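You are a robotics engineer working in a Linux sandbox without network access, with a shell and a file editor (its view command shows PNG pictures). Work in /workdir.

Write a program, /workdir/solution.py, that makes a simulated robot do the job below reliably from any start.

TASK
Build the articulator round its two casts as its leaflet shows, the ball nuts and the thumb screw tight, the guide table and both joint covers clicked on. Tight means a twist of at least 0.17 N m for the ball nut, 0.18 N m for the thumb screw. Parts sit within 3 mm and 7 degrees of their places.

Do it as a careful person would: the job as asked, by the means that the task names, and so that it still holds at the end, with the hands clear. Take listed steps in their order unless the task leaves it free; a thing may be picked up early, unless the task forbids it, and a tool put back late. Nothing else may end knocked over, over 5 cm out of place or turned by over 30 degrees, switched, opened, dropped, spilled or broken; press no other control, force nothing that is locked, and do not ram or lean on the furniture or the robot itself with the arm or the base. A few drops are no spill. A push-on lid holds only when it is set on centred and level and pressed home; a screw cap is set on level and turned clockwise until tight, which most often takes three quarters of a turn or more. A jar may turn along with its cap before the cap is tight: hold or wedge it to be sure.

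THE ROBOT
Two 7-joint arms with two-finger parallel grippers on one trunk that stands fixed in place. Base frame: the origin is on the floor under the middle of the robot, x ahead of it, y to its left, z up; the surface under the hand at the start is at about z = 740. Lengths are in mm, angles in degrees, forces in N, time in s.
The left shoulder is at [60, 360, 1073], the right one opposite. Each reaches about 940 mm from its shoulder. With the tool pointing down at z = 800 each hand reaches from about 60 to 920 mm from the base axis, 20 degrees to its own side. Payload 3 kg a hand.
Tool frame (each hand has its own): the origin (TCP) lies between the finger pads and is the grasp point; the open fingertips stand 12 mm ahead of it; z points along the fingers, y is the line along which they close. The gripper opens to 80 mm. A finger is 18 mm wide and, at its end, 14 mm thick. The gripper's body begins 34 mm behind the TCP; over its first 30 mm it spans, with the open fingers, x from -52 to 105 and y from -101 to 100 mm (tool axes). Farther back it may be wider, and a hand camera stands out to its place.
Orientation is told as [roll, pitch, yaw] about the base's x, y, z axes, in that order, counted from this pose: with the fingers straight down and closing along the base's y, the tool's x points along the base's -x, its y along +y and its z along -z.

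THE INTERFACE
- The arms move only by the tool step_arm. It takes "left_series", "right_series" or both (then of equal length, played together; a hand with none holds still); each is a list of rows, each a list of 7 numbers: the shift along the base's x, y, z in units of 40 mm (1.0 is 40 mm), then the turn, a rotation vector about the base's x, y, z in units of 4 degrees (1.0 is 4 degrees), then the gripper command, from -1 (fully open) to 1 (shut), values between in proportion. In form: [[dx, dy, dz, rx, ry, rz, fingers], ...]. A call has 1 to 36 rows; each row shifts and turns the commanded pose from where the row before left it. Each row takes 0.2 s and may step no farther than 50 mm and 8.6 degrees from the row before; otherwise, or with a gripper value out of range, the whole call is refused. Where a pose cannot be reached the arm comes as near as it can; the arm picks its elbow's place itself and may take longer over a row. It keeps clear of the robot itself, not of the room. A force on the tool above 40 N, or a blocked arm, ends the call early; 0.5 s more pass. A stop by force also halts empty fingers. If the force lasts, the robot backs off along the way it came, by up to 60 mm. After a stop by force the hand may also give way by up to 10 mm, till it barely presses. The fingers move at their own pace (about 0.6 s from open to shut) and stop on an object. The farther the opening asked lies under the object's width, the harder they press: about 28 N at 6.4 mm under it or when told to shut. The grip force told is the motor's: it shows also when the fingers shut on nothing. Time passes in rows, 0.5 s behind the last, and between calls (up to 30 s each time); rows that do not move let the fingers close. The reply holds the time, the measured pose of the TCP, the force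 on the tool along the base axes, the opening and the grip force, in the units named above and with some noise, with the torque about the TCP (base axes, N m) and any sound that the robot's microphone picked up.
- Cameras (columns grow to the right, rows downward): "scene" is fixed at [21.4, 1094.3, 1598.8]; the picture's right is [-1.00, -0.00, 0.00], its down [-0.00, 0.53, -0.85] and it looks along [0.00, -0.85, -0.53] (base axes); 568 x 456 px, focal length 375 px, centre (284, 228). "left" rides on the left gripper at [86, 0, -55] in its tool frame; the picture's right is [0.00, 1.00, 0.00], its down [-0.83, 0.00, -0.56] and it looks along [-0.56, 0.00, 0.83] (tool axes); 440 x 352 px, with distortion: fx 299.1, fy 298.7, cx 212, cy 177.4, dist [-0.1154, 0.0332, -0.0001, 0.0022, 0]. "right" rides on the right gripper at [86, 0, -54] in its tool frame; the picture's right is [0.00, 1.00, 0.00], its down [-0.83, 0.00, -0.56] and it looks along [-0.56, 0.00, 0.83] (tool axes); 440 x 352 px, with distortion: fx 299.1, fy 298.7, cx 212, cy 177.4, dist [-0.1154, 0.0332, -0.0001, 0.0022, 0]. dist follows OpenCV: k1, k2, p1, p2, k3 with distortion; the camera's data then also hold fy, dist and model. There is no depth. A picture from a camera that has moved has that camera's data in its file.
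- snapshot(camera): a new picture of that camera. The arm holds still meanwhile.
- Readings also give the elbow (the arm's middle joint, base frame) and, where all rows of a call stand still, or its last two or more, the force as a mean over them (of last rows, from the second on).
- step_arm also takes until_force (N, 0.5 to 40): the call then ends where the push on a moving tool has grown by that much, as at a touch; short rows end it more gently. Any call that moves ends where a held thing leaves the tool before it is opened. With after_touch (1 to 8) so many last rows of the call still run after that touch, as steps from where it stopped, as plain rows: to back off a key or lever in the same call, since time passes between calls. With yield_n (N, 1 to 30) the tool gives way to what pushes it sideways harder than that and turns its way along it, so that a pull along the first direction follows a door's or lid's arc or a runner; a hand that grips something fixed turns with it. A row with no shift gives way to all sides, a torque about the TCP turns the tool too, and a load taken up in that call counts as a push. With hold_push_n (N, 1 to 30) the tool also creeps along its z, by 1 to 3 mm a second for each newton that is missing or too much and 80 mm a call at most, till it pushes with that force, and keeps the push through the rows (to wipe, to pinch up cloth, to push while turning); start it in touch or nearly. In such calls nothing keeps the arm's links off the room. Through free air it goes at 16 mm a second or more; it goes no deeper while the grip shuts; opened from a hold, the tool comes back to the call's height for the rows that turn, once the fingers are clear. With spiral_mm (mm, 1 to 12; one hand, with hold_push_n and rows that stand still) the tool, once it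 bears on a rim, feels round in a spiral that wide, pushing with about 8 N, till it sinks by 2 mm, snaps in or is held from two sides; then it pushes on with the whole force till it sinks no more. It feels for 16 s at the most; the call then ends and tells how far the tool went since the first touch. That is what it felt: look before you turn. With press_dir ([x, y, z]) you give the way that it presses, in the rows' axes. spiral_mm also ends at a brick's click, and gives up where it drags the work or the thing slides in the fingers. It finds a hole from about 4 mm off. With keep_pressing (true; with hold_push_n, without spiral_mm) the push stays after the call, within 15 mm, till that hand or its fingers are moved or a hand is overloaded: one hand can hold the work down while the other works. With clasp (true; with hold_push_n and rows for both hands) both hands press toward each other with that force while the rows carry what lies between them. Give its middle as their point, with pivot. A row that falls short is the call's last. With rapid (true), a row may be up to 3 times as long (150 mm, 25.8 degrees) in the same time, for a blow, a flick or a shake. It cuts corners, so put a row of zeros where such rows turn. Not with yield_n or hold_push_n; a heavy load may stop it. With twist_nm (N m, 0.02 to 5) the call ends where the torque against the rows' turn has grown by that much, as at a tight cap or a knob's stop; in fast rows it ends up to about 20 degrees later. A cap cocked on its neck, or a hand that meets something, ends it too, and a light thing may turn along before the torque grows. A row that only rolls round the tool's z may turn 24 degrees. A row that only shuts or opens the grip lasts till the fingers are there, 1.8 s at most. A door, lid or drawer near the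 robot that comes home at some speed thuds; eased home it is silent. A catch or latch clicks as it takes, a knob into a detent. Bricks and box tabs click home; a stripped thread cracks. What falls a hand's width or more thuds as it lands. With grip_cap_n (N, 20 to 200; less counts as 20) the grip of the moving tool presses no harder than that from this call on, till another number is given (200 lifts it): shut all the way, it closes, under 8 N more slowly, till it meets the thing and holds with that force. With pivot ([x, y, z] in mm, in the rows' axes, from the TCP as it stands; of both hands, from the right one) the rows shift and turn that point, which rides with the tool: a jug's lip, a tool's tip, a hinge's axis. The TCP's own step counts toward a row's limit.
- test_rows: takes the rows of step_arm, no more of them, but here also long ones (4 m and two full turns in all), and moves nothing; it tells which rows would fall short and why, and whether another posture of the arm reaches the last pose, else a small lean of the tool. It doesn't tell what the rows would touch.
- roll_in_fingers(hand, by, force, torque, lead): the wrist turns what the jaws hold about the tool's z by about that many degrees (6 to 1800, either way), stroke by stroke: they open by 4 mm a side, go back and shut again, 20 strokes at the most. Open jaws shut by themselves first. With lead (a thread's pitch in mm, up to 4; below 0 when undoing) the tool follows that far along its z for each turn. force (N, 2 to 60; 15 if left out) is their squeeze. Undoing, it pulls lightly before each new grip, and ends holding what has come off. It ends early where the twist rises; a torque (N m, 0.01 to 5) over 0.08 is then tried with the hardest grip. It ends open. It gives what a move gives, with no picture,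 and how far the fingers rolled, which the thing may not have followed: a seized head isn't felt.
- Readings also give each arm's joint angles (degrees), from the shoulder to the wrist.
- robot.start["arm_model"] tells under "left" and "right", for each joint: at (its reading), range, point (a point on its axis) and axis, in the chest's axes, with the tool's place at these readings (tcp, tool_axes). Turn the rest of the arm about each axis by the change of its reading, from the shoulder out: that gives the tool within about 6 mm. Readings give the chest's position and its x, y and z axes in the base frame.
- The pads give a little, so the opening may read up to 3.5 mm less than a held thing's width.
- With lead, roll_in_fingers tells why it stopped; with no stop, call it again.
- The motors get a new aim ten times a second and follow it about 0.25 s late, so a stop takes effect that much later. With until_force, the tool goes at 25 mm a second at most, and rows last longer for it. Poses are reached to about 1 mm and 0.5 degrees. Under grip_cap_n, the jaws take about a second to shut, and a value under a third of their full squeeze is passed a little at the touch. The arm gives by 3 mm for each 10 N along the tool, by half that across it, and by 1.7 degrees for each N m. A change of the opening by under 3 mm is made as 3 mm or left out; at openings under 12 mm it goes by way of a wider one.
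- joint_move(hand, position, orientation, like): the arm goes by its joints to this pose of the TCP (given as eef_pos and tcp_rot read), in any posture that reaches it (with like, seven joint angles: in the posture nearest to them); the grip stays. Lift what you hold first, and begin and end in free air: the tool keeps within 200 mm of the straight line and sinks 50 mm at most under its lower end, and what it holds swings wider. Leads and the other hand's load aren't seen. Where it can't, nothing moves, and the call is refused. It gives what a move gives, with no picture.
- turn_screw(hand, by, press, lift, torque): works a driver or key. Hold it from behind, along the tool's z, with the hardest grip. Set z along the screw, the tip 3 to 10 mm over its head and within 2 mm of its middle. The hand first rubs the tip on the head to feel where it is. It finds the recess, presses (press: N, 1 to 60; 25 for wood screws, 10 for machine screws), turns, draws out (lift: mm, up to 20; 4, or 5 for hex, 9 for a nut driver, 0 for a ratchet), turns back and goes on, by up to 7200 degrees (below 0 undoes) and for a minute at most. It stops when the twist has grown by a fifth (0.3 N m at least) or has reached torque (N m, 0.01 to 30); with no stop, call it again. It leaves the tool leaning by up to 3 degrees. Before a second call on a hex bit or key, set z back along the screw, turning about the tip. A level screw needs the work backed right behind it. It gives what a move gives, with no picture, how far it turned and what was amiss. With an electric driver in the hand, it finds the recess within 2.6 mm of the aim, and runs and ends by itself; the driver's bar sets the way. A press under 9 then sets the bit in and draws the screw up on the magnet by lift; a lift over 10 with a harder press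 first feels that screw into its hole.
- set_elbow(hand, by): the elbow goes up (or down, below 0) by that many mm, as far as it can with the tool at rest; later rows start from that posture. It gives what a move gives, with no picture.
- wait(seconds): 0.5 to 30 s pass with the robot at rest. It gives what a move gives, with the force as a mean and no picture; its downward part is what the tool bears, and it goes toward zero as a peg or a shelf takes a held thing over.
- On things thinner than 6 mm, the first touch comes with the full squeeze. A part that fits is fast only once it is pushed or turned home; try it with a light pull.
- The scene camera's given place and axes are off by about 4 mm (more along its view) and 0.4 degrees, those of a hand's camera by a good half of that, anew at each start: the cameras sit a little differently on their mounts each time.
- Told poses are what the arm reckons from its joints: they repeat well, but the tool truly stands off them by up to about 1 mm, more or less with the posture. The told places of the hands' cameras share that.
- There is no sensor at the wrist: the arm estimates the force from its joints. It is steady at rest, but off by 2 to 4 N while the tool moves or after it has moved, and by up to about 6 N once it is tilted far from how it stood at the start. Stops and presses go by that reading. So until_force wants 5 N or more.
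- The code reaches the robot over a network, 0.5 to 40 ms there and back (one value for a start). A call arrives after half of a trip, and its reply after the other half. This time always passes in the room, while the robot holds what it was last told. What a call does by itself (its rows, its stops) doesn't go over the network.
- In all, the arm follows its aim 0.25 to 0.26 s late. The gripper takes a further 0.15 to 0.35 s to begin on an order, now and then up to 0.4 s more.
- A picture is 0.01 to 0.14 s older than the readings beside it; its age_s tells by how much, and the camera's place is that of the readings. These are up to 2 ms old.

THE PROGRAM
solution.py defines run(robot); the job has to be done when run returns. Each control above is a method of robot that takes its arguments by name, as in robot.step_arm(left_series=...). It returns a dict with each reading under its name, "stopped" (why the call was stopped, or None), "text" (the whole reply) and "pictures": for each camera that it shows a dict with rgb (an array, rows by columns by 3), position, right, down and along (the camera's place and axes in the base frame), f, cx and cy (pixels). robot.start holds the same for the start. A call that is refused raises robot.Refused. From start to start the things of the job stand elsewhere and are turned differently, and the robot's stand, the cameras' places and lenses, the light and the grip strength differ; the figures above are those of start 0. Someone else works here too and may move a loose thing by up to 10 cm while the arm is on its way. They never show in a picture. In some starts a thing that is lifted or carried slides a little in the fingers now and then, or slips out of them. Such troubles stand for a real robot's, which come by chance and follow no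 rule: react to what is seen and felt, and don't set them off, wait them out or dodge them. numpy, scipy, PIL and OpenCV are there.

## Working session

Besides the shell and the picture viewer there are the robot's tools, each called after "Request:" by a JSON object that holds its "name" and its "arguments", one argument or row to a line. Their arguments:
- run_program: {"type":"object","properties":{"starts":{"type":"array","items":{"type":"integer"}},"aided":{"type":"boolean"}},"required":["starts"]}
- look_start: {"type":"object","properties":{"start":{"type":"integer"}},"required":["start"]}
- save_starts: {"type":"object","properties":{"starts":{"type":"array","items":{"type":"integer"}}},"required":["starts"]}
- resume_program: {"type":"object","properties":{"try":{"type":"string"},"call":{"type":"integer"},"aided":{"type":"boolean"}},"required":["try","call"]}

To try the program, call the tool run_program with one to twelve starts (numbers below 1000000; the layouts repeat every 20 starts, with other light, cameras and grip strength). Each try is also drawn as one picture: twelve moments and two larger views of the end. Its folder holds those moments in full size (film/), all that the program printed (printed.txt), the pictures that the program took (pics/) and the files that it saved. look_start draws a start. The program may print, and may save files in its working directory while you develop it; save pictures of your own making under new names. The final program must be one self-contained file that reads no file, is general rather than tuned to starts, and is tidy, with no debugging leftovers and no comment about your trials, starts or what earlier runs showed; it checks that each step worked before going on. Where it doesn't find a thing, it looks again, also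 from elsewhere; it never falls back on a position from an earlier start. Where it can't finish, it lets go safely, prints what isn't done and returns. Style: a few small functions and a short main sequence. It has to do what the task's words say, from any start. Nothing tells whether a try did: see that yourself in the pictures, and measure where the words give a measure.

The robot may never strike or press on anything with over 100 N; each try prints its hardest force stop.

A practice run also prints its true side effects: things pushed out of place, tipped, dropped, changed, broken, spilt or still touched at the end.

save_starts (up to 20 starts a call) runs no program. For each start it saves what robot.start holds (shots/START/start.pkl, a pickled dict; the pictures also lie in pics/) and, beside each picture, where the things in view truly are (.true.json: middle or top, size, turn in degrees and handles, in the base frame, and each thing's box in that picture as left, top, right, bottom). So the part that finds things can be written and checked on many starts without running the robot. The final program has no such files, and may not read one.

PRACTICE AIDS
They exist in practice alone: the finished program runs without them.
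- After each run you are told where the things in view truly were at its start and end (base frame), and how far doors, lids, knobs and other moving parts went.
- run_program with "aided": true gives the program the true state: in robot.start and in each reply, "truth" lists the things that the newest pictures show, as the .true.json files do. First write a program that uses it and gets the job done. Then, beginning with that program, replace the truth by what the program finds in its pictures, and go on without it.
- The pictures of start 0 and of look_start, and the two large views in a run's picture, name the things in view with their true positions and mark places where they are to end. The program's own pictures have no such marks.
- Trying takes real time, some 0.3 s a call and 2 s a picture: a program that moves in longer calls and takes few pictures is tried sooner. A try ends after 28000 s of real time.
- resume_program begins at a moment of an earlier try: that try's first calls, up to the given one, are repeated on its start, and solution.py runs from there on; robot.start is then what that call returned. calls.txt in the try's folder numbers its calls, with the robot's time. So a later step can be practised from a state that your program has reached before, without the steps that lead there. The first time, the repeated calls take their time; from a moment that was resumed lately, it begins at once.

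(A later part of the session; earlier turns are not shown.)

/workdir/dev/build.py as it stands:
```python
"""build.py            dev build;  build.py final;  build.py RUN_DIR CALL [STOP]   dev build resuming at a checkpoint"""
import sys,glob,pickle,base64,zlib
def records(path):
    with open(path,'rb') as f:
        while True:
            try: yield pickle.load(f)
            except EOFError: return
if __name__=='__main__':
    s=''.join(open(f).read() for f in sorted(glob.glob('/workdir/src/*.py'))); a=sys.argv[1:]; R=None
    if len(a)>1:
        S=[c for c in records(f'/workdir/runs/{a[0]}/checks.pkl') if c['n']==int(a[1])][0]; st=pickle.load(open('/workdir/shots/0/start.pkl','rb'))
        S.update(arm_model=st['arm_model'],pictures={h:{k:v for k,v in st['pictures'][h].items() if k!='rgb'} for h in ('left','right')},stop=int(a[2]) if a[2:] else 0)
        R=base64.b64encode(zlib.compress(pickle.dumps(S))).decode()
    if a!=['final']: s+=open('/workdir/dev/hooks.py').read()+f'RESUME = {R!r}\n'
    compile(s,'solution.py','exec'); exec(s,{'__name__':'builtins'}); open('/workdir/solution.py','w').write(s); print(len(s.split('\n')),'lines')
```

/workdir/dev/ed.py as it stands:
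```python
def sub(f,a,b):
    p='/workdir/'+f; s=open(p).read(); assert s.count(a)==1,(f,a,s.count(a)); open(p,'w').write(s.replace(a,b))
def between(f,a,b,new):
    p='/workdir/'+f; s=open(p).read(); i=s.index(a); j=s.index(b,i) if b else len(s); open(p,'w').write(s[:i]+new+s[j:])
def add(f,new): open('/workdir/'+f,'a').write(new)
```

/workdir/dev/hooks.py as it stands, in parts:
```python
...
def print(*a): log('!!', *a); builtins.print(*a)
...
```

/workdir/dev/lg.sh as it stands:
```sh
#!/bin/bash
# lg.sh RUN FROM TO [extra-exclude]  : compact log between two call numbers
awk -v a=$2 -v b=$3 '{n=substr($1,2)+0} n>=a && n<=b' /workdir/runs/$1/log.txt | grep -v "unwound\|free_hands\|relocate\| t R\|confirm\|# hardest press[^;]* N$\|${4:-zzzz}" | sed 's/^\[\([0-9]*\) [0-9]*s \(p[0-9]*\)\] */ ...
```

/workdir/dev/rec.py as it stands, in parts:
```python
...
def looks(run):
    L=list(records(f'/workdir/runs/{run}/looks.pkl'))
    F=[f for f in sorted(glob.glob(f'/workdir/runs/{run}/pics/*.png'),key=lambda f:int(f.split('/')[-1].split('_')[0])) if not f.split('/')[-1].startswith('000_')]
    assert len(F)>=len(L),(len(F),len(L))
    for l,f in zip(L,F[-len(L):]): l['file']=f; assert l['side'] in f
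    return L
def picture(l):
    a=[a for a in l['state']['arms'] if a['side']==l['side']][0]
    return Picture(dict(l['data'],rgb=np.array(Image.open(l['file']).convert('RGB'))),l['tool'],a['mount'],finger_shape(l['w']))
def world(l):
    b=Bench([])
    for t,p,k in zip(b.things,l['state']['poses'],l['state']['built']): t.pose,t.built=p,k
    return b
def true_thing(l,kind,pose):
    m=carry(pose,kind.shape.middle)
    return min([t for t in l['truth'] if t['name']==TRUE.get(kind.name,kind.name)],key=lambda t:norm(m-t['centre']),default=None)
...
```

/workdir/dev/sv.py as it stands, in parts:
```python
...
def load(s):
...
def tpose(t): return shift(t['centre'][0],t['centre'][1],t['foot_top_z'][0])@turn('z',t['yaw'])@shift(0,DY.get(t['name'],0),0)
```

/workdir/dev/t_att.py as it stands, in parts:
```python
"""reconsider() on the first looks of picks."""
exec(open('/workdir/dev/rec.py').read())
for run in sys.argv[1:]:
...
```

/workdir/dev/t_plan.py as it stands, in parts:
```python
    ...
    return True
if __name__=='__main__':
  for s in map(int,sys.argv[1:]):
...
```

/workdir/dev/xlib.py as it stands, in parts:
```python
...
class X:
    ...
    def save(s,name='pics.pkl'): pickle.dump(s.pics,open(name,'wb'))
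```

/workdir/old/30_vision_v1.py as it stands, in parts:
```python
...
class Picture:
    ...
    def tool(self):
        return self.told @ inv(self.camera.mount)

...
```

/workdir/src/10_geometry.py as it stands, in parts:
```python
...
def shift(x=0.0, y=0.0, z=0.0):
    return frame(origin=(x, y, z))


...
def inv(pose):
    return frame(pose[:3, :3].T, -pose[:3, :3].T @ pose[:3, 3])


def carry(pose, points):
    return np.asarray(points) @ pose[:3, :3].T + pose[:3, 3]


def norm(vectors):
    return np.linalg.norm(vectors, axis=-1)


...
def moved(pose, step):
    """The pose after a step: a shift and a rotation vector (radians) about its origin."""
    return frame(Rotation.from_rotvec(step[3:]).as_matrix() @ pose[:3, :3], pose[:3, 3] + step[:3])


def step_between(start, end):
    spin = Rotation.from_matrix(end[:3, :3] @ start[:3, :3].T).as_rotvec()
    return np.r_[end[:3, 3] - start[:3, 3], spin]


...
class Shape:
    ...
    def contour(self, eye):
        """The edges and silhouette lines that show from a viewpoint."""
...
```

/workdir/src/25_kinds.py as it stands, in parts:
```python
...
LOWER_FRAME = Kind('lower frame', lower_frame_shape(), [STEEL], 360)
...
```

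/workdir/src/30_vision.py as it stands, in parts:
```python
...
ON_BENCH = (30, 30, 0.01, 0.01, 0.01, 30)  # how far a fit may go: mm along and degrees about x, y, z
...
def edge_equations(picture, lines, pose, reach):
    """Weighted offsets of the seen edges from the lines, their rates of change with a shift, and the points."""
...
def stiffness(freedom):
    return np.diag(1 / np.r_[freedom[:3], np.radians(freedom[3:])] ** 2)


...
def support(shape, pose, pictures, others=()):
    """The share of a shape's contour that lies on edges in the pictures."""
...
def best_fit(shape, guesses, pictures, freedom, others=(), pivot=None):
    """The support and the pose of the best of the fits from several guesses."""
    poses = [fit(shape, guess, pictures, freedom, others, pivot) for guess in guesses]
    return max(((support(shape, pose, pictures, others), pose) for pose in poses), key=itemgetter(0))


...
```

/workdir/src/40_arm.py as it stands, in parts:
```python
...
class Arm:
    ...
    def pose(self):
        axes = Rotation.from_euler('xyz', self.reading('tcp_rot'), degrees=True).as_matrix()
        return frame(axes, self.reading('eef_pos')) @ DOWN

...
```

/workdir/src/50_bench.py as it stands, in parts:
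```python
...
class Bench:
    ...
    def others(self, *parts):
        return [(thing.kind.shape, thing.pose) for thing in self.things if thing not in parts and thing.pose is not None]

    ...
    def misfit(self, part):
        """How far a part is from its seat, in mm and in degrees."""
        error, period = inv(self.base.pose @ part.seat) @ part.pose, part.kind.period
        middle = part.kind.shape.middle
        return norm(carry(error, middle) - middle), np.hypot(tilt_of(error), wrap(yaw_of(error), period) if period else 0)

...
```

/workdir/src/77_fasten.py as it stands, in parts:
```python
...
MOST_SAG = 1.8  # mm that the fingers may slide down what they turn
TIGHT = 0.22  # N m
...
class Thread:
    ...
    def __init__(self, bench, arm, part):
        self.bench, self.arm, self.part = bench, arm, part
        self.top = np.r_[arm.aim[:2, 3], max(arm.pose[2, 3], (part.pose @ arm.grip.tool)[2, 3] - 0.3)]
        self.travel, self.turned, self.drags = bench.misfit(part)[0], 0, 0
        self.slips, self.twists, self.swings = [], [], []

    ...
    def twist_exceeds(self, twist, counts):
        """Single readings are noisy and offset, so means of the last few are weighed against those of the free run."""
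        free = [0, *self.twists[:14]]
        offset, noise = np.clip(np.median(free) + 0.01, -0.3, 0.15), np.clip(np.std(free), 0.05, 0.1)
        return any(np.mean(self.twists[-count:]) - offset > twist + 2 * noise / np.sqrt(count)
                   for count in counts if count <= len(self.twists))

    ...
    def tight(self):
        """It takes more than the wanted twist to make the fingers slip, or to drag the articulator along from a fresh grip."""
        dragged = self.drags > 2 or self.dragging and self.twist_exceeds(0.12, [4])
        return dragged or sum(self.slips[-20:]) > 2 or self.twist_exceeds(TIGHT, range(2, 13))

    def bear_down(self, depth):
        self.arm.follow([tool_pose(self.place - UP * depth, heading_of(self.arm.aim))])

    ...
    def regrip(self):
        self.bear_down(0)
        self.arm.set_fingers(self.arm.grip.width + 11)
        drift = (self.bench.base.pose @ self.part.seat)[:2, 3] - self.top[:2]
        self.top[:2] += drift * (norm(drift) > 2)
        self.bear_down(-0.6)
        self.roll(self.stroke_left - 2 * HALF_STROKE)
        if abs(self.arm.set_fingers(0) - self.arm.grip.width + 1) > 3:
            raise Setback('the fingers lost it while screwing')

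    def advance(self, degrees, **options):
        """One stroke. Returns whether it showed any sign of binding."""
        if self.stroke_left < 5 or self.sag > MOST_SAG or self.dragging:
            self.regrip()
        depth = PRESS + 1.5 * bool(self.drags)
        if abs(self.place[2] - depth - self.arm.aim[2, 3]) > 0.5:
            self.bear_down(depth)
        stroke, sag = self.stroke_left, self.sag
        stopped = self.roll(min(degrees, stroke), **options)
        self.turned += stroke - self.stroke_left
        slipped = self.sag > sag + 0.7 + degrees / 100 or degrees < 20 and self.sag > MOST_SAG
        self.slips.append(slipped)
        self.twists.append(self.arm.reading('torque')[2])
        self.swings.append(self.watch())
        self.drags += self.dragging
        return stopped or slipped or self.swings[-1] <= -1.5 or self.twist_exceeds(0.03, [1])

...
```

```bash
cd /workdir; bash dev/lg.sh 036_start155 30 2000 " t [0-9]" | awk '/====/{on=index($0,"crossbar")+index($0,"joint cover")} on' | cut -c1-150 | head -60
```

```text
183 p68 ==== crossbar real 666
189 p70 find articulator 0.32 [650.2 -118.1 740.] yaw -89.3 tilt 0.0
189 p70 frame left 0.47 [649.1 -118.8 740.] yaw -89.2 tilt 0.0 TRUE d[2.3 -0.1 -0.] yaw 0 tilt 0
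189 p70 pick left lean -5 at [30.7 0. 13.8] room 5.9 34
191 p71 recheck1 c0.52 [718.2 75.8 740.] yaw 87.4 tilt 0.0 TRUE d[0.8 -7.8 0.1] yaw 1 tilt 0
193 p72 recheck2 c0.38 [718.2 75.8 740.] yaw 87.3 tilt 0.0 TRUE d[0.8 -7.8 0.1] yaw 1 tilt 0
195 p73 picked w 21.4 30.2 off [-0.4 -0.2 0.3] yaw 0.3 tilt 0.1
197 p74 regard 0.38 was 0.26 d [-2. -0.2 1.7] [-0. 0.1 -0.] ADOPTED w 21.4 TRUE d[1. -9. 0.3] yaw 0 tilt 0
212 p74 !! Crossbar: it does not come to rest in its place.
215 p75 regard 0.43 was 0.42 d [-0.3 -0.1 0.] [0. -0.6 0.] w 21.4 TRUE d[4.1 -5.7 1.6] yaw -0 tilt 0
217 p75 down [-0.9 0.1 -1.9] F [0.5 0.4 1.1]
230 p79 find crossbar 0.64 [455.1 263.9 740.] yaw 119.5 tilt 0.0
234 p81 find articulator 0.33 [649.6 -119. 740.] yaw -89.1 tilt 0.0
234 p81 frame left 0.46 [649.4 -119.3 740.] yaw -89.2 tilt 0.0 TRUE d[2. 0.4 0.] yaw 0 tilt 0
239 p83 frame right 0.54 [651.3 -118. 740.] yaw -89.4 tilt 0.0 TRUE d[0.1 -1. 0.] yaw 0 tilt 0
239 p83 pick right lean 0 at [30. 0. 13.5] room 9.9 42
241 p84 recheck1 c0.78 [457.1 265.9 740.] yaw 119.3 tilt 0.0 TRUE d[0.9 -1.9 0.1] yaw 1 tilt 0
243 p85 recheck2 c0.63 [457.1 265.8 740.] yaw 119.3 tilt 0.0 TRUE d[0.9 -1.8 0.1] yaw 1 tilt 0
245 p86 picked w 21.7 30.1 off [-0.5 -0.1 -0.3] yaw 0.2 tilt 0.1
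247 p87 regard 0.64 was 0.54 d [-0.1 0.1 0.4] [0. -0.6 0.] w 21.7 TRUE d[0.2 -1. 0.4] yaw 0 tilt 0
249 p87 down [0.3 0.5 -0.1] F [1.9 0.4 0.3]
256 p89 frame right 0.55 [652.3 -117.8 740.] yaw -89.6 tilt 0.0 TRUE d[-1. -1.1 -0.] yaw 1 tilt 0
256 p89 verify c0.62 [0.1 -0.5 -0.] yaw -0.4 tilt 0.0 TRUE d[-0.3 -0.6 0.1] yaw -0 tilt 0
620 p180 ==== joint cover real 2322
620 p180 pick left lean 0 at [0. 0. 14.5] room 10.0 44
622 p181 recheck1 c0.43 [484.1 -0.3 740.] yaw 7.9 tilt 0.0 TRUE d[0.9 -0.7 0.6] yaw 0 tilt 0
624 p182 recheck2 c0.29 [484.3 -0.2 740.] yaw 7.9 tilt 0.0 TRUE d[0.7 -0.8 0.6] yaw 0 tilt 0
626 p183 picked w 23.9 29.9 off [0.1 0. -0.5] yaw 0.0 tilt 0.0
628 p184 regard 0.41 was 0.41 d [-0. -0. 0.2] [-0. -0. 0.] w 23.9 TRUE d[1. -1. 0.9] yaw 0 tilt 0
630 p184 down [-0.2 -0.7 -2.] F [-1.1 1.8 5.7]
638 p184 !! Joint cover: it has not clicked.
655 p190 find joint cover 0.37 [712.2 -67.8 854.1] yaw 0.8 tilt 0.0
659 p192 find articulator 0.41 [653.4 -118.9 740.] yaw -92.4 tilt 0.0
659 p192 frame right 0.52 [653.4 -118.8 740.] yaw -91.9 tilt 0.0 TRUE d[-1.1 -0.4 -0.] yaw -0 tilt 0
659 p192 pick right lean 0 at [-0. -0. 14.5] room 10.0 44
661 p193 recheck1 c0.53 [712.1 -66.9 854.1] yaw 0.8 tilt 0.0 TRUE d[-0.1 -1.1 1.4] yaw 0 tilt 0
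663 p194 recheck2 c0.28 [712. -66.8 854.1] yaw 0.8 tilt 0.0 TRUE d[0. -1.2 1.4] yaw 0 tilt 0
665 p195 picked w 24.4 30.3 off [0.7 0. 0.8] yaw 0.0 tilt 0.0
667 p196 regard 0.54 was 0.35 d [-0. 0. -0.5] [-0. 0. -0.] w 24.4 TRUE d[-0.5 -0.6 0.7] yaw 0 tilt 0
669 p196 down [-0.1 0.4 -1.] F [1.3 0.5 0.5]
672 p196 # heard: snap
672 p196 clicked F [-3.5 -2. 14.]
679 p198 frame right 0.52 [653.6 -119. 740.] yaw -92.0 tilt 0.0 TRUE d[-1.2 -0.2 -0.] yaw -0 tilt 0
679 p198 verify c0.41 [0.6 -0.2 0.] yaw 6.0 tilt 0.0 TRUE d[-0.5 -0.8 0.6] yaw 0 tilt 0
679 p198 ==== joint cover real 2508
684 p200 find articulator 0.29 [650.9 -119.4 740.] yaw -92.6 tilt 0.0
684 p200 frame left 0.44 [650. -120.6 740.] yaw -91.9 tilt 0.0 TRUE d[2.4 1.4 -0.] yaw -0 tilt 0
684 p200 pick left lean -20 at [-2.2 1.3 15.7] room 10.0 44
686 p201 recheck1 c0.31 [787.9 80.6 740.] yaw 12.3 tilt 0.0 TRUE d[-72.9 -147.6 115.6] yaw 0 tilt 0
688 p202 recheck2 c0.28 [788.8 80.2 740.] yaw 12.3 tilt 0.0 TRUE d[-73.8 -147.2 115.6] yaw 0 tilt 0
690 p203 picked w 24.1 30.3 off [0.7 0. -0.9] yaw 0.0 tilt 0.0
692 p204 regard 0.46 was 0.36 d [-0.2 -0. -0.5] [-0. 0. 0.] w 24.2 TRUE d[6.5 109.9 -15.4] yaw 0 tilt 0
692 p204 !! Joint cover: the lower frame is not where it stood.
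695 p205 regard 0.46 was 0.38 d [-0.2 0. -0.5] [-0. 0. 0.] w 24.2 TRUE d[140. -142.4 79.8] yaw 0 tilt 0
697 p205 down [0.5 0.4 -0.1] F [0.8 0.4 1.6]
720 p214 find articulator 0.35 [652.7 -119.6 740.] yaw -91.7 tilt 0.0
724 p216 frame right 0.58 [653.1 -119.1 740.] yaw -92.1 tilt 0.0 TRUE d[-0.8 -0.1 -0.] yaw 0 tilt 0
724 p216 pick right lean 0 at [0. 0. 14.5] room 10.0 44
726 p217 recheck1 c0.49 [576.9 75.4 740.] yaw -30.0 tilt 0.0 TRUE d[138.1 -142.4 115.6] yaw 0 tilt 0
728 p218 recheck2 c0.28 [576.8 75.6 740.] yaw -30.0 tilt 0.0 TRUE d[138.2 -142.6 115.5] yaw 0 tilt 0
```

```bash
cd /workdir; grep -n "====" runs/036_start146/log.txt | sed -n '11,13p'; awk '/====/{n++} n==12' runs/036_start146/log.txt | cut -c1-120 | sed 's/^\[[0-9]* [0-9]*s//'; grep -h "picked w 2[23]\.[0-9]" runs/036_start{146,152,141,150,156}/log.txt | awk '{printf "%s/%s ", $6,$7}'
```

```text
96:[200 383s p74] ==== ball nut real 679
132:[302 515s p98] ==== ball nut real 1097
170:[413 651s p123] ==== upper frame real 1465
 p98] ==== ball nut real 1097
 p98]   pick right lean 0 at [-0.  0. 15.] room 10.1 45
 p99]   recheck1 c0.54 [408.4 -29.5 740. ] yaw -2.1 tilt 0.0 TRUE d[-0.4  0.5  0.3] yaw 0 tilt 0
 p100]   recheck2 c0.51 [408.4 -29.3 740. ] yaw -2.1 tilt 0.0 TRUE d[-0.4  0.3  0.3] yaw 0 tilt 0
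 p101]   picked w 24.3 31.3 off [ 0.9 -0.   0.9] yaw 0.0 tilt 0.0
 p102]   regard 0.59 was 0.36 d [-0.  -0.  -0.7] [-0. -0.  0.] ADOPTED w 24.3 TRUE d[-0.3  1.1  0.5] yaw 0 tilt
 p102]   confirm 0.62
 p102]   down [ 0.3 -0.7  0.9] F [ 1.7 -1.6  2.8]
 p103]     t 128 0.06 sw -0.2 z-0.3 F11 est -93.4 -93.0 
 p103]     t R
 p104]     t 398 0.09 sw -0.0 z0.2 F13 est -93.4 -93.0 
 p104]     t R
 p105]     t 668 0.19 sw -0.1 z-0.6 F10 est -93.4 -93.0 
 p105]     t R
 p106]     t 938 0.02 sw 0.1 z-0.1 F13 est -93.4 -93.0 
 p106]     t R
 p107]     t 1208 0.05 sw -0.2 z0.1 F12 est -93.6 -93.0 
 p107]     t R
 p108]     t 1478 0.01 sw 0.2 z0.1 F12 est -93.4 -93.0 
 p108]     t R
 p109]     t 1748 0.06 sw -0.2 z0.3 F13 est -93.6 -93.0 
 p109]     t R
 p110]     t 2018 -0.02 sw 0.0 z0.5 F11 est -93.5 -93.0 
 p110]     t R
 p111]     t 2070 0.18 sw 0.3 z0.9 F14 est -93.2 -93.0 
 p112]     t 2082 -0.02 sw 0.0 z0.9 F14 est -93.2 -93.0 
 p113]     t 2094 0.09 sw 0.0 z0.8 F10 est -93.2 -93.0 
 p114]     t 2106 0.19 sw 0.1 z0.6 F13 est -93.1 -93.0 
 p115]     t 2118 0.10 sw -0.1 z0.4 F13 est -93.2 -93.0 
 p116]     t 2130 -0.01 sw 0.2 z0.3 F10 est -93.0 -93.0 
 p117]     t 2142 -0.02 sw -0.2 z0.2 F10 est -93.2 -93.0 
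 p118]     t 2154 0.14 sw -0.2 z-0.2 F10 est -93.4 -93.0 
 p119]     t 2166 0.14Bslip sw 0.1 z-1.3 F10 est -93.2 -93.0 
 p120]     t 2173 0.05Bslip sw 0.1 z-1.9 F7 est -93.2 -93.0 
 p120]     t R
 p121]     t 2180 0.06Bslip sw -0.4 z-0.5 F11 est -93.5 -93.0 TIGHT
 p123]   frame right 0.69 [ 580.3 -104.   740. ] yaw -93.6 tilt 0.0 TRUE d[-1.   0.6 -0. ] yaw -0 tilt 0
 p123]   verify c0.54 [ 0.2 -0.2  0. ] yaw 2.1 tilt 0.0 TRUE d[-0.8  0.7  0.3] yaw 0 tilt 0
23.9/30.9 23.9/31.3 23.9/31.6 23.9/29.7 23.9/30.3 23.5/28.7 22.8/28.3 22.8/28.0 
```

```bash
cd /workdir; export OMP_NUM_THREADS=1; python3 - <<'E'
exec(open('/workdir/dev/ed.py').read())
f='src/77_fasten.py'
sub(f,"self.travel, self.turned, self.drags = bench.misfit(part)[0], 0, 0","self.travel, self.turned, self.drags = bench.misfit(part)[0], 0, 0\n        self.strokes = 0  # since the last new grip, which may have undone it a little")
sub(f,"        return dragged or sum(self.slips[-20:]) > 2 or self.twist_exceeds(TIGHT, range(2, 13))\n",
"""        slipping = sum(self.slips[-30:]) > 4 and (self.sag > MOST_SAG or self.strokes > 3)
        return dragged or slipping or self.twist_exceeds(TIGHT, range(2, min(self.strokes, 12) + 1))
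""")
sub(f,"        self.bear_down(0)\n","        self.strokes = 0\n        self.bear_down(0)\n")
sub(f,"        self.turned += stroke - self.stroke_left\n","        self.turned += stroke - self.stroke_left\n        self.strokes += 1\n")
E
cat > dev/t_cal2.py <<'E'
"""Refines the camera's mount on the lower frame, from the two views of an inspection."""
exec(open('/workdir/dev/rec.py').read())
def refine(shape,pose,P,others,give=3.0):
    slide=np.zeros(3); start=[p.pose.copy() for p in P]
    for reach in (5,4,3,3,2,2,1.5,1.5):
        left=np.diag([1e-3,1e-3,1,*[1/give**2]*3]); right=np.r_[0,0,0,-slide/give**2]
        for p in P:
            offsets,rates,points=edge_equations(p,p.contour(shape,pose,others),pose,reach)
            rows=np.c_[rates[:,:2],np.cross(points-pose[:3,3],rates)[:,2],-rates@p.tool[:3,:3]]
            left+=rows.T@rows; right+=rows.T@offsets
        s=np.linalg.solve(left,right); pose=moved(pose,np.r_[s[:2],0,0,0,s[2]]); slide+=s[3:]
        for p,q in zip(P,start): p.pose=shift(*p.tool[:3,:3]@slide)@q
    return slide,pose
if __name__=='__main__':
  for run in sys.argv[1:]:
    L=looks(run); n={'left':0,'right':0}; i=0; out={'left':'','right':''}
    while i<len(L)-1:
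        l=L[i]; i+=1
        if not(l['tag'].endswith('inspect') and L[i]['tag'].endswith('inspect')): continue
        i+=1; s=l['side']; n[s]+=1
        if n[s] not in (1,4): continue
        b=world(L[min(i,len(L)-1)]); P=[picture(l),picture(L[i-1])]; o=b.others(b.base); sh=b.base.kind.shape
        t=true_thing(l,LOWER_FRAME,b.base.pose); e=lambda p:norm((t['centre']-carry(p,sh.middle))[:2]) if t else -1
        m0=support(sh,b.base.pose,P,o); d,p=refine(sh,b.base.pose,P,o)
        out[s]+=' [%.1f %.1f %.1f] '%tuple(d)+f'm{100*m0:.0f}>{100*support(sh,p,P,o):.0f} e{e(b.base.pose):.1f}>{e(p):.1f}'
    print(run[9:],'R',out['right'],'| L',out['left'],flush=True)
E
(python3 dev/t_cal2.py $(ls runs | grep ^034) > /tmp/a.txt & python3 dev/t_cal2.py $(ls runs | grep ^036) > /tmp/b.txt; wait); cat /tmp/a.txt /tmp/b.txt
```

```text
120 R  [0.7 0.1 0.2] m62>74 e0.7>0.3 [0.4 -0.0 0.2] m67>71 e0.3>0.3 | L  [-0.0 0.4 0.4] m67>69 e0.4>0.1 [-0.1 0.4 0.5] m65>66 e0.3>0.3
121 R  [0.1 0.4 -0.5] m67>72 e0.5>0.3 [0.0 0.3 0.1] m65>67 e0.5>0.3 | L  [-0.6 0.2 0.3] m67>72 e1.0>0.6 [-1.0 0.3 0.7] m57>67 e1.4>0.6
122 R  [-0.4 0.4 -0.1] m68>72 e0.5>0.6 [-0.3 0.6 -0.2] m62>68 e0.5>0.9 | L  [-0.9 0.6 0.2] m46>54 e0.8>1.6 [-0.7 0.4 1.1] m56>60 e1.1>1.2
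123 R  [0.0 -0.1 0.0] m69>69 e0.8>0.8 [-0.1 0.3 -0.0] m64>65 e0.1>0.2 | L  [-0.3 -0.0 0.5] m67>68 e1.4>1.3 [-0.2 0.1 0.5] m65>65 e1.5>1.4
125 R  [-0.4 0.4 0.4] m69>73 e0.8>0.6 [-0.7 0.3 0.5] m64>71 e0.5>0.8 | L  [-0.1 0.3 0.5] m62>63 e0.3>0.2
127 R  [-0.1 0.6 -0.0] m67>72 e0.4>0.9 [0.1 0.5 -0.3] m65>69 e0.3>0.4 | L  [0.5 -0.2 -0.1] m55>63 e0.2>0.5 [0.7 -0.2 -0.2] m55>64 e0.1>0.4
133 R  [-0.5 0.3 0.7] m66>69 e0.9>1.2 [-0.5 0.1 0.6] m63>66 e0.2>0.2 | L  [-0.7 -0.2 -0.1] m62>70 e0.5>0.5 [-0.6 -0.3 -0.1] m59>62 e0.8>1.0
24 R  [0.4 0.0 0.6] m59>69 e0.5>0.6 [0.1 0.7 0.7] m53>65 e0.6>0.4 | L  [-0.2 0.6 0.7] m59>64 e0.3>0.4 [-0.2 0.3 0.9] m57>60 e0.2>0.4
129 R  [-0.4 0.0 0.1] m69>72 e0.3>0.4 [-0.3 0.1 0.1] m67>69 e0.3>0.1 | L  [-0.2 0.4 0.7] m68>70 e0.5>0.6 [-0.3 0.2 0.6] m63>64 e0.6>0.5
131 R  [-0.1 0.5 0.2] m67>71 e0.6>0.5 [-0.2 0.7 0.2] m62>69 e0.6>0.4 | L  [0.3 0.4 0.5] m67>71 e0.5>0.4 [0.7 0.4 0.3] m57>73 e0.6>0.6
134 R  [-0.1 0.2 -0.2] m70>71 e0.9>0.9 [-0.6 0.2 -0.1] m61>68 e0.6>0.4 | L  [0.4 0.1 0.7] m59>67 e1.0>0.6 [0.3 0.2 0.6] m58>64 e0.6>0.4
137 R  [-0.6 0.5 0.0] m62>72 e0.8>0.5 [-0.4 -0.1 0.3] m67>68 e0.8>0.8 | L  [0.8 0.6 0.6] m57>72 e1.6>0.8 [1.0 1.0 0.7] m52>66 e1.6>0.3
139 R  [-0.2 0.3 0.6] m67>69 e2.2>2.0 [-0.5 1.0 1.2] m53>66 e2.3>2.4 | L  [-0.9 0.0 1.1] m54>59 e1.5>1.4
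141 R  [-0.2 0.0 -0.3] m78>81 e1.4>1.3 [-0.3 0.0 -0.3] m74>77 e1.0>0.8 | L  [0.0 -0.2 0.5] m73>74 e0.3>0.2 [-0.3 -0.3 0.1] m73>75 e0.3>0.7
146 R  [0.3 -0.3 0.2] m68>73 e0.5>0.7 [0.3 0.1 0.3] m68>72 e1.1>1.0 | L  [-0.2 -0.6 1.5] m56>60 e1.5>1.3 [-0.1 0.1 0.7] m54>60 e0.5>0.4
148 R  [-0.1 0.2 -0.1] m69>70 e0.6>0.5 [-0.2 0.2 0.2] m64>64 e0.4>0.4 | L  [0.8 0.2 0.5] m52>69 e1.2>0.8 [0.6 -0.1 0.9] m53>67 e1.0>0.6
150 R  [0.5 0.1 0.5] m58>69 e1.0>0.9 [0.5 0.1 0.4] m58>66 e1.3>0.8 | L  [-0.4 0.1 0.6] m62>63 e0.3>0.4 [-0.4 0.0 0.5] m61>62 e0.5>0.4
152 R  [-0.1 0.1 0.1] m72>72 e0.8>0.8 [-0.1 0.2 0.0] m72>72 e1.0>0.9 | L  [0.5 0.8 -0.1] m55>64 e0.2>0.8 [-0.6 0.7 0.5] m51>59 e0.2>1.0
155 R  [-0.0 0.8 0.3] m62>70 e1.2>1.3 [-0.0 0.6 0.3] m63>69 e0.3>0.5 | L  [-1.2 0.3 -0.2] m48>60 e2.3>1.7 [-1.3 0.5 -0.1] m42>50 e3.0>1.7
156 R  [0.5 -0.2 0.9] m60>73 e0.9>0.6 [0.5 -0.3 0.6] m62>73 e0.8>0.5 | L  [-0.4 0.1 0.2] m69>72 e0.4>0.5 [-0.5 0.3 0.2] m63>67 e0.3>0.4
```

```bash
cd /workdir; export OMP_NUM_THREADS=1; cat > dev/t_cal2.py <<'E'
"""Insertion errors with the camera's mount refined on the lower frame, from the two views of the first inspection."""
exec(open('/workdir/dev/rec.py').read())
def refine(shape,pose,P,others,give):
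    C=np.eye(4); mount=inv(P[0].tool)@P[0].pose; prior=stiffness(give)
    for reach in (5,4,3,3,2,2,1.5,1.5):
        left=np.zeros((12,12)); left[:6,:6]=stiffness(ON_BENCH); left[6:,6:]=prior; right=np.r_[np.zeros(6),prior@step_between(C,np.eye(4))]
        for p in P:
            offsets,rates,points=edge_equations(p,p.contour(shape,pose,others),pose,reach); R=p.tool[:3,:3]
            rows=np.c_[rates,np.cross(points-pose[:3,3],rates),-rates@R,-np.cross(points-p.tool[:3,3],rates)@R]
            left+=rows.T@rows; right+=rows.T@offsets
        s=np.linalg.solve(left,right); pose=moved(pose,s[:6]); C=moved(C,s[6:])
        for p in P: p.pose=p.tool@C@mount
    return C
V={'rot':(.001,.001,.001,.5,.5,.5),'rot soft':(.001,.001,.001,.05,.05,.05),'both':(.04,.04,.06,.1,.1,.1)}
res=[]
for run in sys.argv[2:]:
    L=looks(run); i=0; C={}; est={}
    while i<len(L)-2:
        l=L[i]; i+=1; s=l['side']
        if l['tag'].endswith('inspect') and L[i]['tag'].endswith('inspect'):
            i+=1; b=world(L[i]); o=b.others(b.base); sh=b.base.kind.shape; get=lambda:[picture(l),picture(L[i-1])]
            if s not in C: C[s]=[np.eye(4)]+[refine(sh,b.base.pose,get(),o,g) for g in V.values()]; print(run[9:],s[0],np.degrees(step_between(np.eye(4),C[s][1])[3:]).round(1),end=' ')
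            P=get(); m=inv(P[0].tool)@P[0].pose; est={s:[]}
            for c in C[s]:
                for p in P: p.pose=p.tool@c@m
                est[s].append(best_fit(sh,[b.base.pose],P,ON_BENCH,o))
        elif l['tag']=='persist/set_down' and s in est:
            b=world(l); part=b.things[l['part']]; k=part.kind; a=[a for a in l['state']['arms'] if a['side']==s][0]; held=l['tool']@inv(a['grip']['tool'])
            t,f=true_thing(l,k,held),true_thing(l,LOWER_FRAME,b.base.pose)
            if not t or not f: continue
            F=tpose(f); row=[]
            for c,(m,p) in zip(C[s],est[s]):
                h=l['tool']@c@inv(a['grip']['tool'])
                row+=[norm(((p@part.seat)[:3,3]-(F@part.seat)[:3,3]+t['centre']-carry(h,k.shape.middle))[:2]),m]
            if row[0]<5: res.append([int(run[9:]),s=='left']+row)
np.save(sys.argv[1],res)
E
(python3 dev/t_cal2.py /tmp/a.npy $(ls runs | grep ^034) 036_start155 036_start156 > /tmp/a.txt & python3 dev/t_cal2.py /tmp/b.npy $(ls runs | grep ^036 | head -10) > /tmp/b.txt; wait); cat /tmp/a.txt /tmp/b.txt; python3 - <<'E'
import numpy as np
np.set_printoptions(precision=2,suppress=True)
X=np.r_[np.load('/tmp/a.npy'),np.load('/tmp/b.npy')]; E=X[:,2::2]
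print('\n',len(X),'rms',np.sqrt((E**2).mean(0)),'p95',np.percentile(E,95,axis=0),'max',E.max(0),'support',X[:,3::2].mean(0))
print(X[E[:,0]>1.9][:,[0,1,2,4,6,8]])
E
```

```text
120 r [-0.1  0.2 -0. ] 120 l [-0.1  0.  -0. ] 121 r [-0.1 -0.  -0. ] 121 l [-0.  -0.2 -0. ] 122 r [-0.1 -0.1  0. ] 122 l [-0.2 -0.3  0. ] 123 r [0. 0. 0.] 123 l [-0.  -0.1 -0. ] 125 r [-0.1 -0.1 -0. ] 125 l [-0.1  0.   0. ] 127 r [-0.2 -0.   0. ] 127 l [0.1 0.2 0. ] 133 r [-0.1 -0.1 -0. ] 133 l [ 0.  -0.2 -0. ] 24 r [-0.   0.2  0. ] 24 l [-0.2  0.  -0. ] 155 r [-0.2  0.  -0. ] 155 l [-0.1 -0.4  0. ] 156 r [ 0.   0.3 -0. ] 156 l [-0.  -0.1  0. ] 129 r [-0.  -0.1  0. ] 129 l [-0.1  0.   0. ] 131 r [-0.2  0.   0. ] 131 l [-0.1  0.1 -0. ] 134 r [-0.1 -0.1  0. ] 134 l [-0.   0.2  0. ] 137 r [-0.1 -0.2 -0. ] 137 l [-0.2  0.3  0. ] 139 r [-0.1 -0.   0. ] 139 l [ 0.1 -0.2  0. ] 141 r [-0.  -0.1  0. ] 141 l [0.1 0.  0. ] 146 r [0.1 0.1 0. ] 146 l [-0.   0.1 -0. ] 148 r [-0.1 -0.   0. ] 148 l [-0.   0.3 -0. ] 150 r [-0.   0.2  0. ] 150 l [-0.  -0.1 -0. ] 152 r [-0. -0. -0.] 152 l [-0.2  0.1  0. ] 
 306 rms [1.14 1.05 1.07 1.05] p95 [2.1  1.88 1.96 1.88] max [4.54 5.   4.94 4.99] support [0.61 0.65 0.64 0.65]
[[120.     0.     2.01   1.22   1.29   1.24]
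 [121.     1.     2.1    1.87   1.95   1.89]
 [121.     1.     2.78   2.48   2.5    2.49]
 [122.     1.     2.29   1.4    2.05   1.74]
 [125.     0.     2.12   1.82   1.87   1.83]
 [127.     0.     2.01   2.29   2.25   2.27]
 [155.     1.     2.74   2.04   2.55   2.23]
 [155.     1.     3.34   1.84   2.97   1.99]
 [156.     1.     2.42   2.1    2.19   2.12]
 [129.     1.     1.9    1.76   1.78   1.75]
 [134.     0.     2.01   1.94   1.96   1.94]
 [137.     0.     2.59   2.77   2.73   2.75]
 [139.     0.     1.98   1.82   1.88   1.83]
 [139.     0.     3.28   3.24   3.23   3.24]
 [139.     0.     2.27   2.08   2.15   2.1 ]
 [139.     0.     2.34   2.11   2.2    2.14]
 [139.     0.     2.1    1.63   1.81   1.71]
 [139.     0.     2.06   2.05   2.07   2.05]
 [139.     0.     2.     1.85   1.9    1.86]
 [141.     0.     2.72   2.53   2.58   2.54]
 [141.     0.     2.37   2.34   2.36   2.35]
 [146.     0.     2.55   2.41   2.43   2.41]
 [148.     1.     4.54   5.     4.94   4.99]
 [148.     1.     2.62   1.51   1.72   1.57]
 [150.     0.     1.97   1.42   1.51   1.44]]
```

```bash
cd /workdir && ls && wc -l src/*
```

```text
dev
old
pics
runs
shots
solution.py
src
start0
tab.py
v
Run 033 (aided 100-111): 10 of 12 died at chart (memory?); 106 built; 108 failed at nut (228 N hit after setback!)
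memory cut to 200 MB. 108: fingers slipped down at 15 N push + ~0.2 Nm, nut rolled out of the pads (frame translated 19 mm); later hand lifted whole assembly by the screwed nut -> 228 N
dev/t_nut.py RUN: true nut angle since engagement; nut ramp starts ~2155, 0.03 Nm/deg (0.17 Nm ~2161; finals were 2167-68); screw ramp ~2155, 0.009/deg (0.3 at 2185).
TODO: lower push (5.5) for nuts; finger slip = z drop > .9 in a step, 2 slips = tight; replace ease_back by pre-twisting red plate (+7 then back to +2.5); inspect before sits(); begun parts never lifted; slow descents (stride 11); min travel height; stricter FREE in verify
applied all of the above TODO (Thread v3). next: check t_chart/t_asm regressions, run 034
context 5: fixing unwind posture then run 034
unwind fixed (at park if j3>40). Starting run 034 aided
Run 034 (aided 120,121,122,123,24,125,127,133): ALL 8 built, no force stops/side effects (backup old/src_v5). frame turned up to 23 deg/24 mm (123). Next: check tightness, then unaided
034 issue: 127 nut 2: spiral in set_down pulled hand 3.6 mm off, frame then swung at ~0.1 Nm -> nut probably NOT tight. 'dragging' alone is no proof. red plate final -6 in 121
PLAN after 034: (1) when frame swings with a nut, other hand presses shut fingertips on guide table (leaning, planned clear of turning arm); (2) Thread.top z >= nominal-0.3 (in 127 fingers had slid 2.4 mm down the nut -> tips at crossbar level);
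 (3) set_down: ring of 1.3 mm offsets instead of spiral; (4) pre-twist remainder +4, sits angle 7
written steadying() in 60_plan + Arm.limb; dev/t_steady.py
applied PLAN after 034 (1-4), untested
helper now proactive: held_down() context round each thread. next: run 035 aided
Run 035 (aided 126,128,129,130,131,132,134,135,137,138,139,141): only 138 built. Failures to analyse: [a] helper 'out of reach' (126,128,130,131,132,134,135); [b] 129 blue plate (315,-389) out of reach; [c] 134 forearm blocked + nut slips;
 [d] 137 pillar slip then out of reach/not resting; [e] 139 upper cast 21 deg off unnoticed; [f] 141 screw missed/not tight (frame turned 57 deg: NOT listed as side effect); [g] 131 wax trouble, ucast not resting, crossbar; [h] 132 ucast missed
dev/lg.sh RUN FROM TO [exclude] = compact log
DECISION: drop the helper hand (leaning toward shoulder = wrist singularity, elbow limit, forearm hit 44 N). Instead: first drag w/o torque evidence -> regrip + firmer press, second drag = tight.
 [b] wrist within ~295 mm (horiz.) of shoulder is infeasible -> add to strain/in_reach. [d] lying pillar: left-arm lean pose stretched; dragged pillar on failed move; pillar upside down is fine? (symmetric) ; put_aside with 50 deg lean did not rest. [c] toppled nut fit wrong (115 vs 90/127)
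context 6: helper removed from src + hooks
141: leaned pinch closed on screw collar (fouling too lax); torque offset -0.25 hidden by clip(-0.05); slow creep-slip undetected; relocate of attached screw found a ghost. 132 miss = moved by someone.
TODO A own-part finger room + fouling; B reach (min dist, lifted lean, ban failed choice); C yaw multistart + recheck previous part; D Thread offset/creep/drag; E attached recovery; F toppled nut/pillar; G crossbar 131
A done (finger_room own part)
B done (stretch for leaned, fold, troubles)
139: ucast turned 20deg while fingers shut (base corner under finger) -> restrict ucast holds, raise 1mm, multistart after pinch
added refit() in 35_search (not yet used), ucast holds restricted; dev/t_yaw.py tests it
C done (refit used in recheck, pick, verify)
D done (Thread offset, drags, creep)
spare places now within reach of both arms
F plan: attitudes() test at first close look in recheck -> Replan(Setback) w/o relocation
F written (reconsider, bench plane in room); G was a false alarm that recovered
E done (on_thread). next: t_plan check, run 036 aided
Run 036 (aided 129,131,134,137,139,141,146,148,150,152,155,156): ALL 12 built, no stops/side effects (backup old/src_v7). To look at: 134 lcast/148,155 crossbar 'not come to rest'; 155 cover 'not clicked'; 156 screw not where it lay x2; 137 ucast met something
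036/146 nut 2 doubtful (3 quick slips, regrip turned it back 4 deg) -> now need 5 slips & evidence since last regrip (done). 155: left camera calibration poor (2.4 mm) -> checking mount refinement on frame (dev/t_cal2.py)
  254 src/10_geometry.py
  110 src/20_parts.py
   56 src/25_kinds.py
  158 src/30_vision.py
  207 src/35_search.py
  219 src/40_arm.py
  120 src/50_bench.py
  169 src/60_plan.py
  134 src/70_look.py
  101 src/75_carry.py
  122 src/77_fasten.py
  138 src/80_main.py
 1788 total
```

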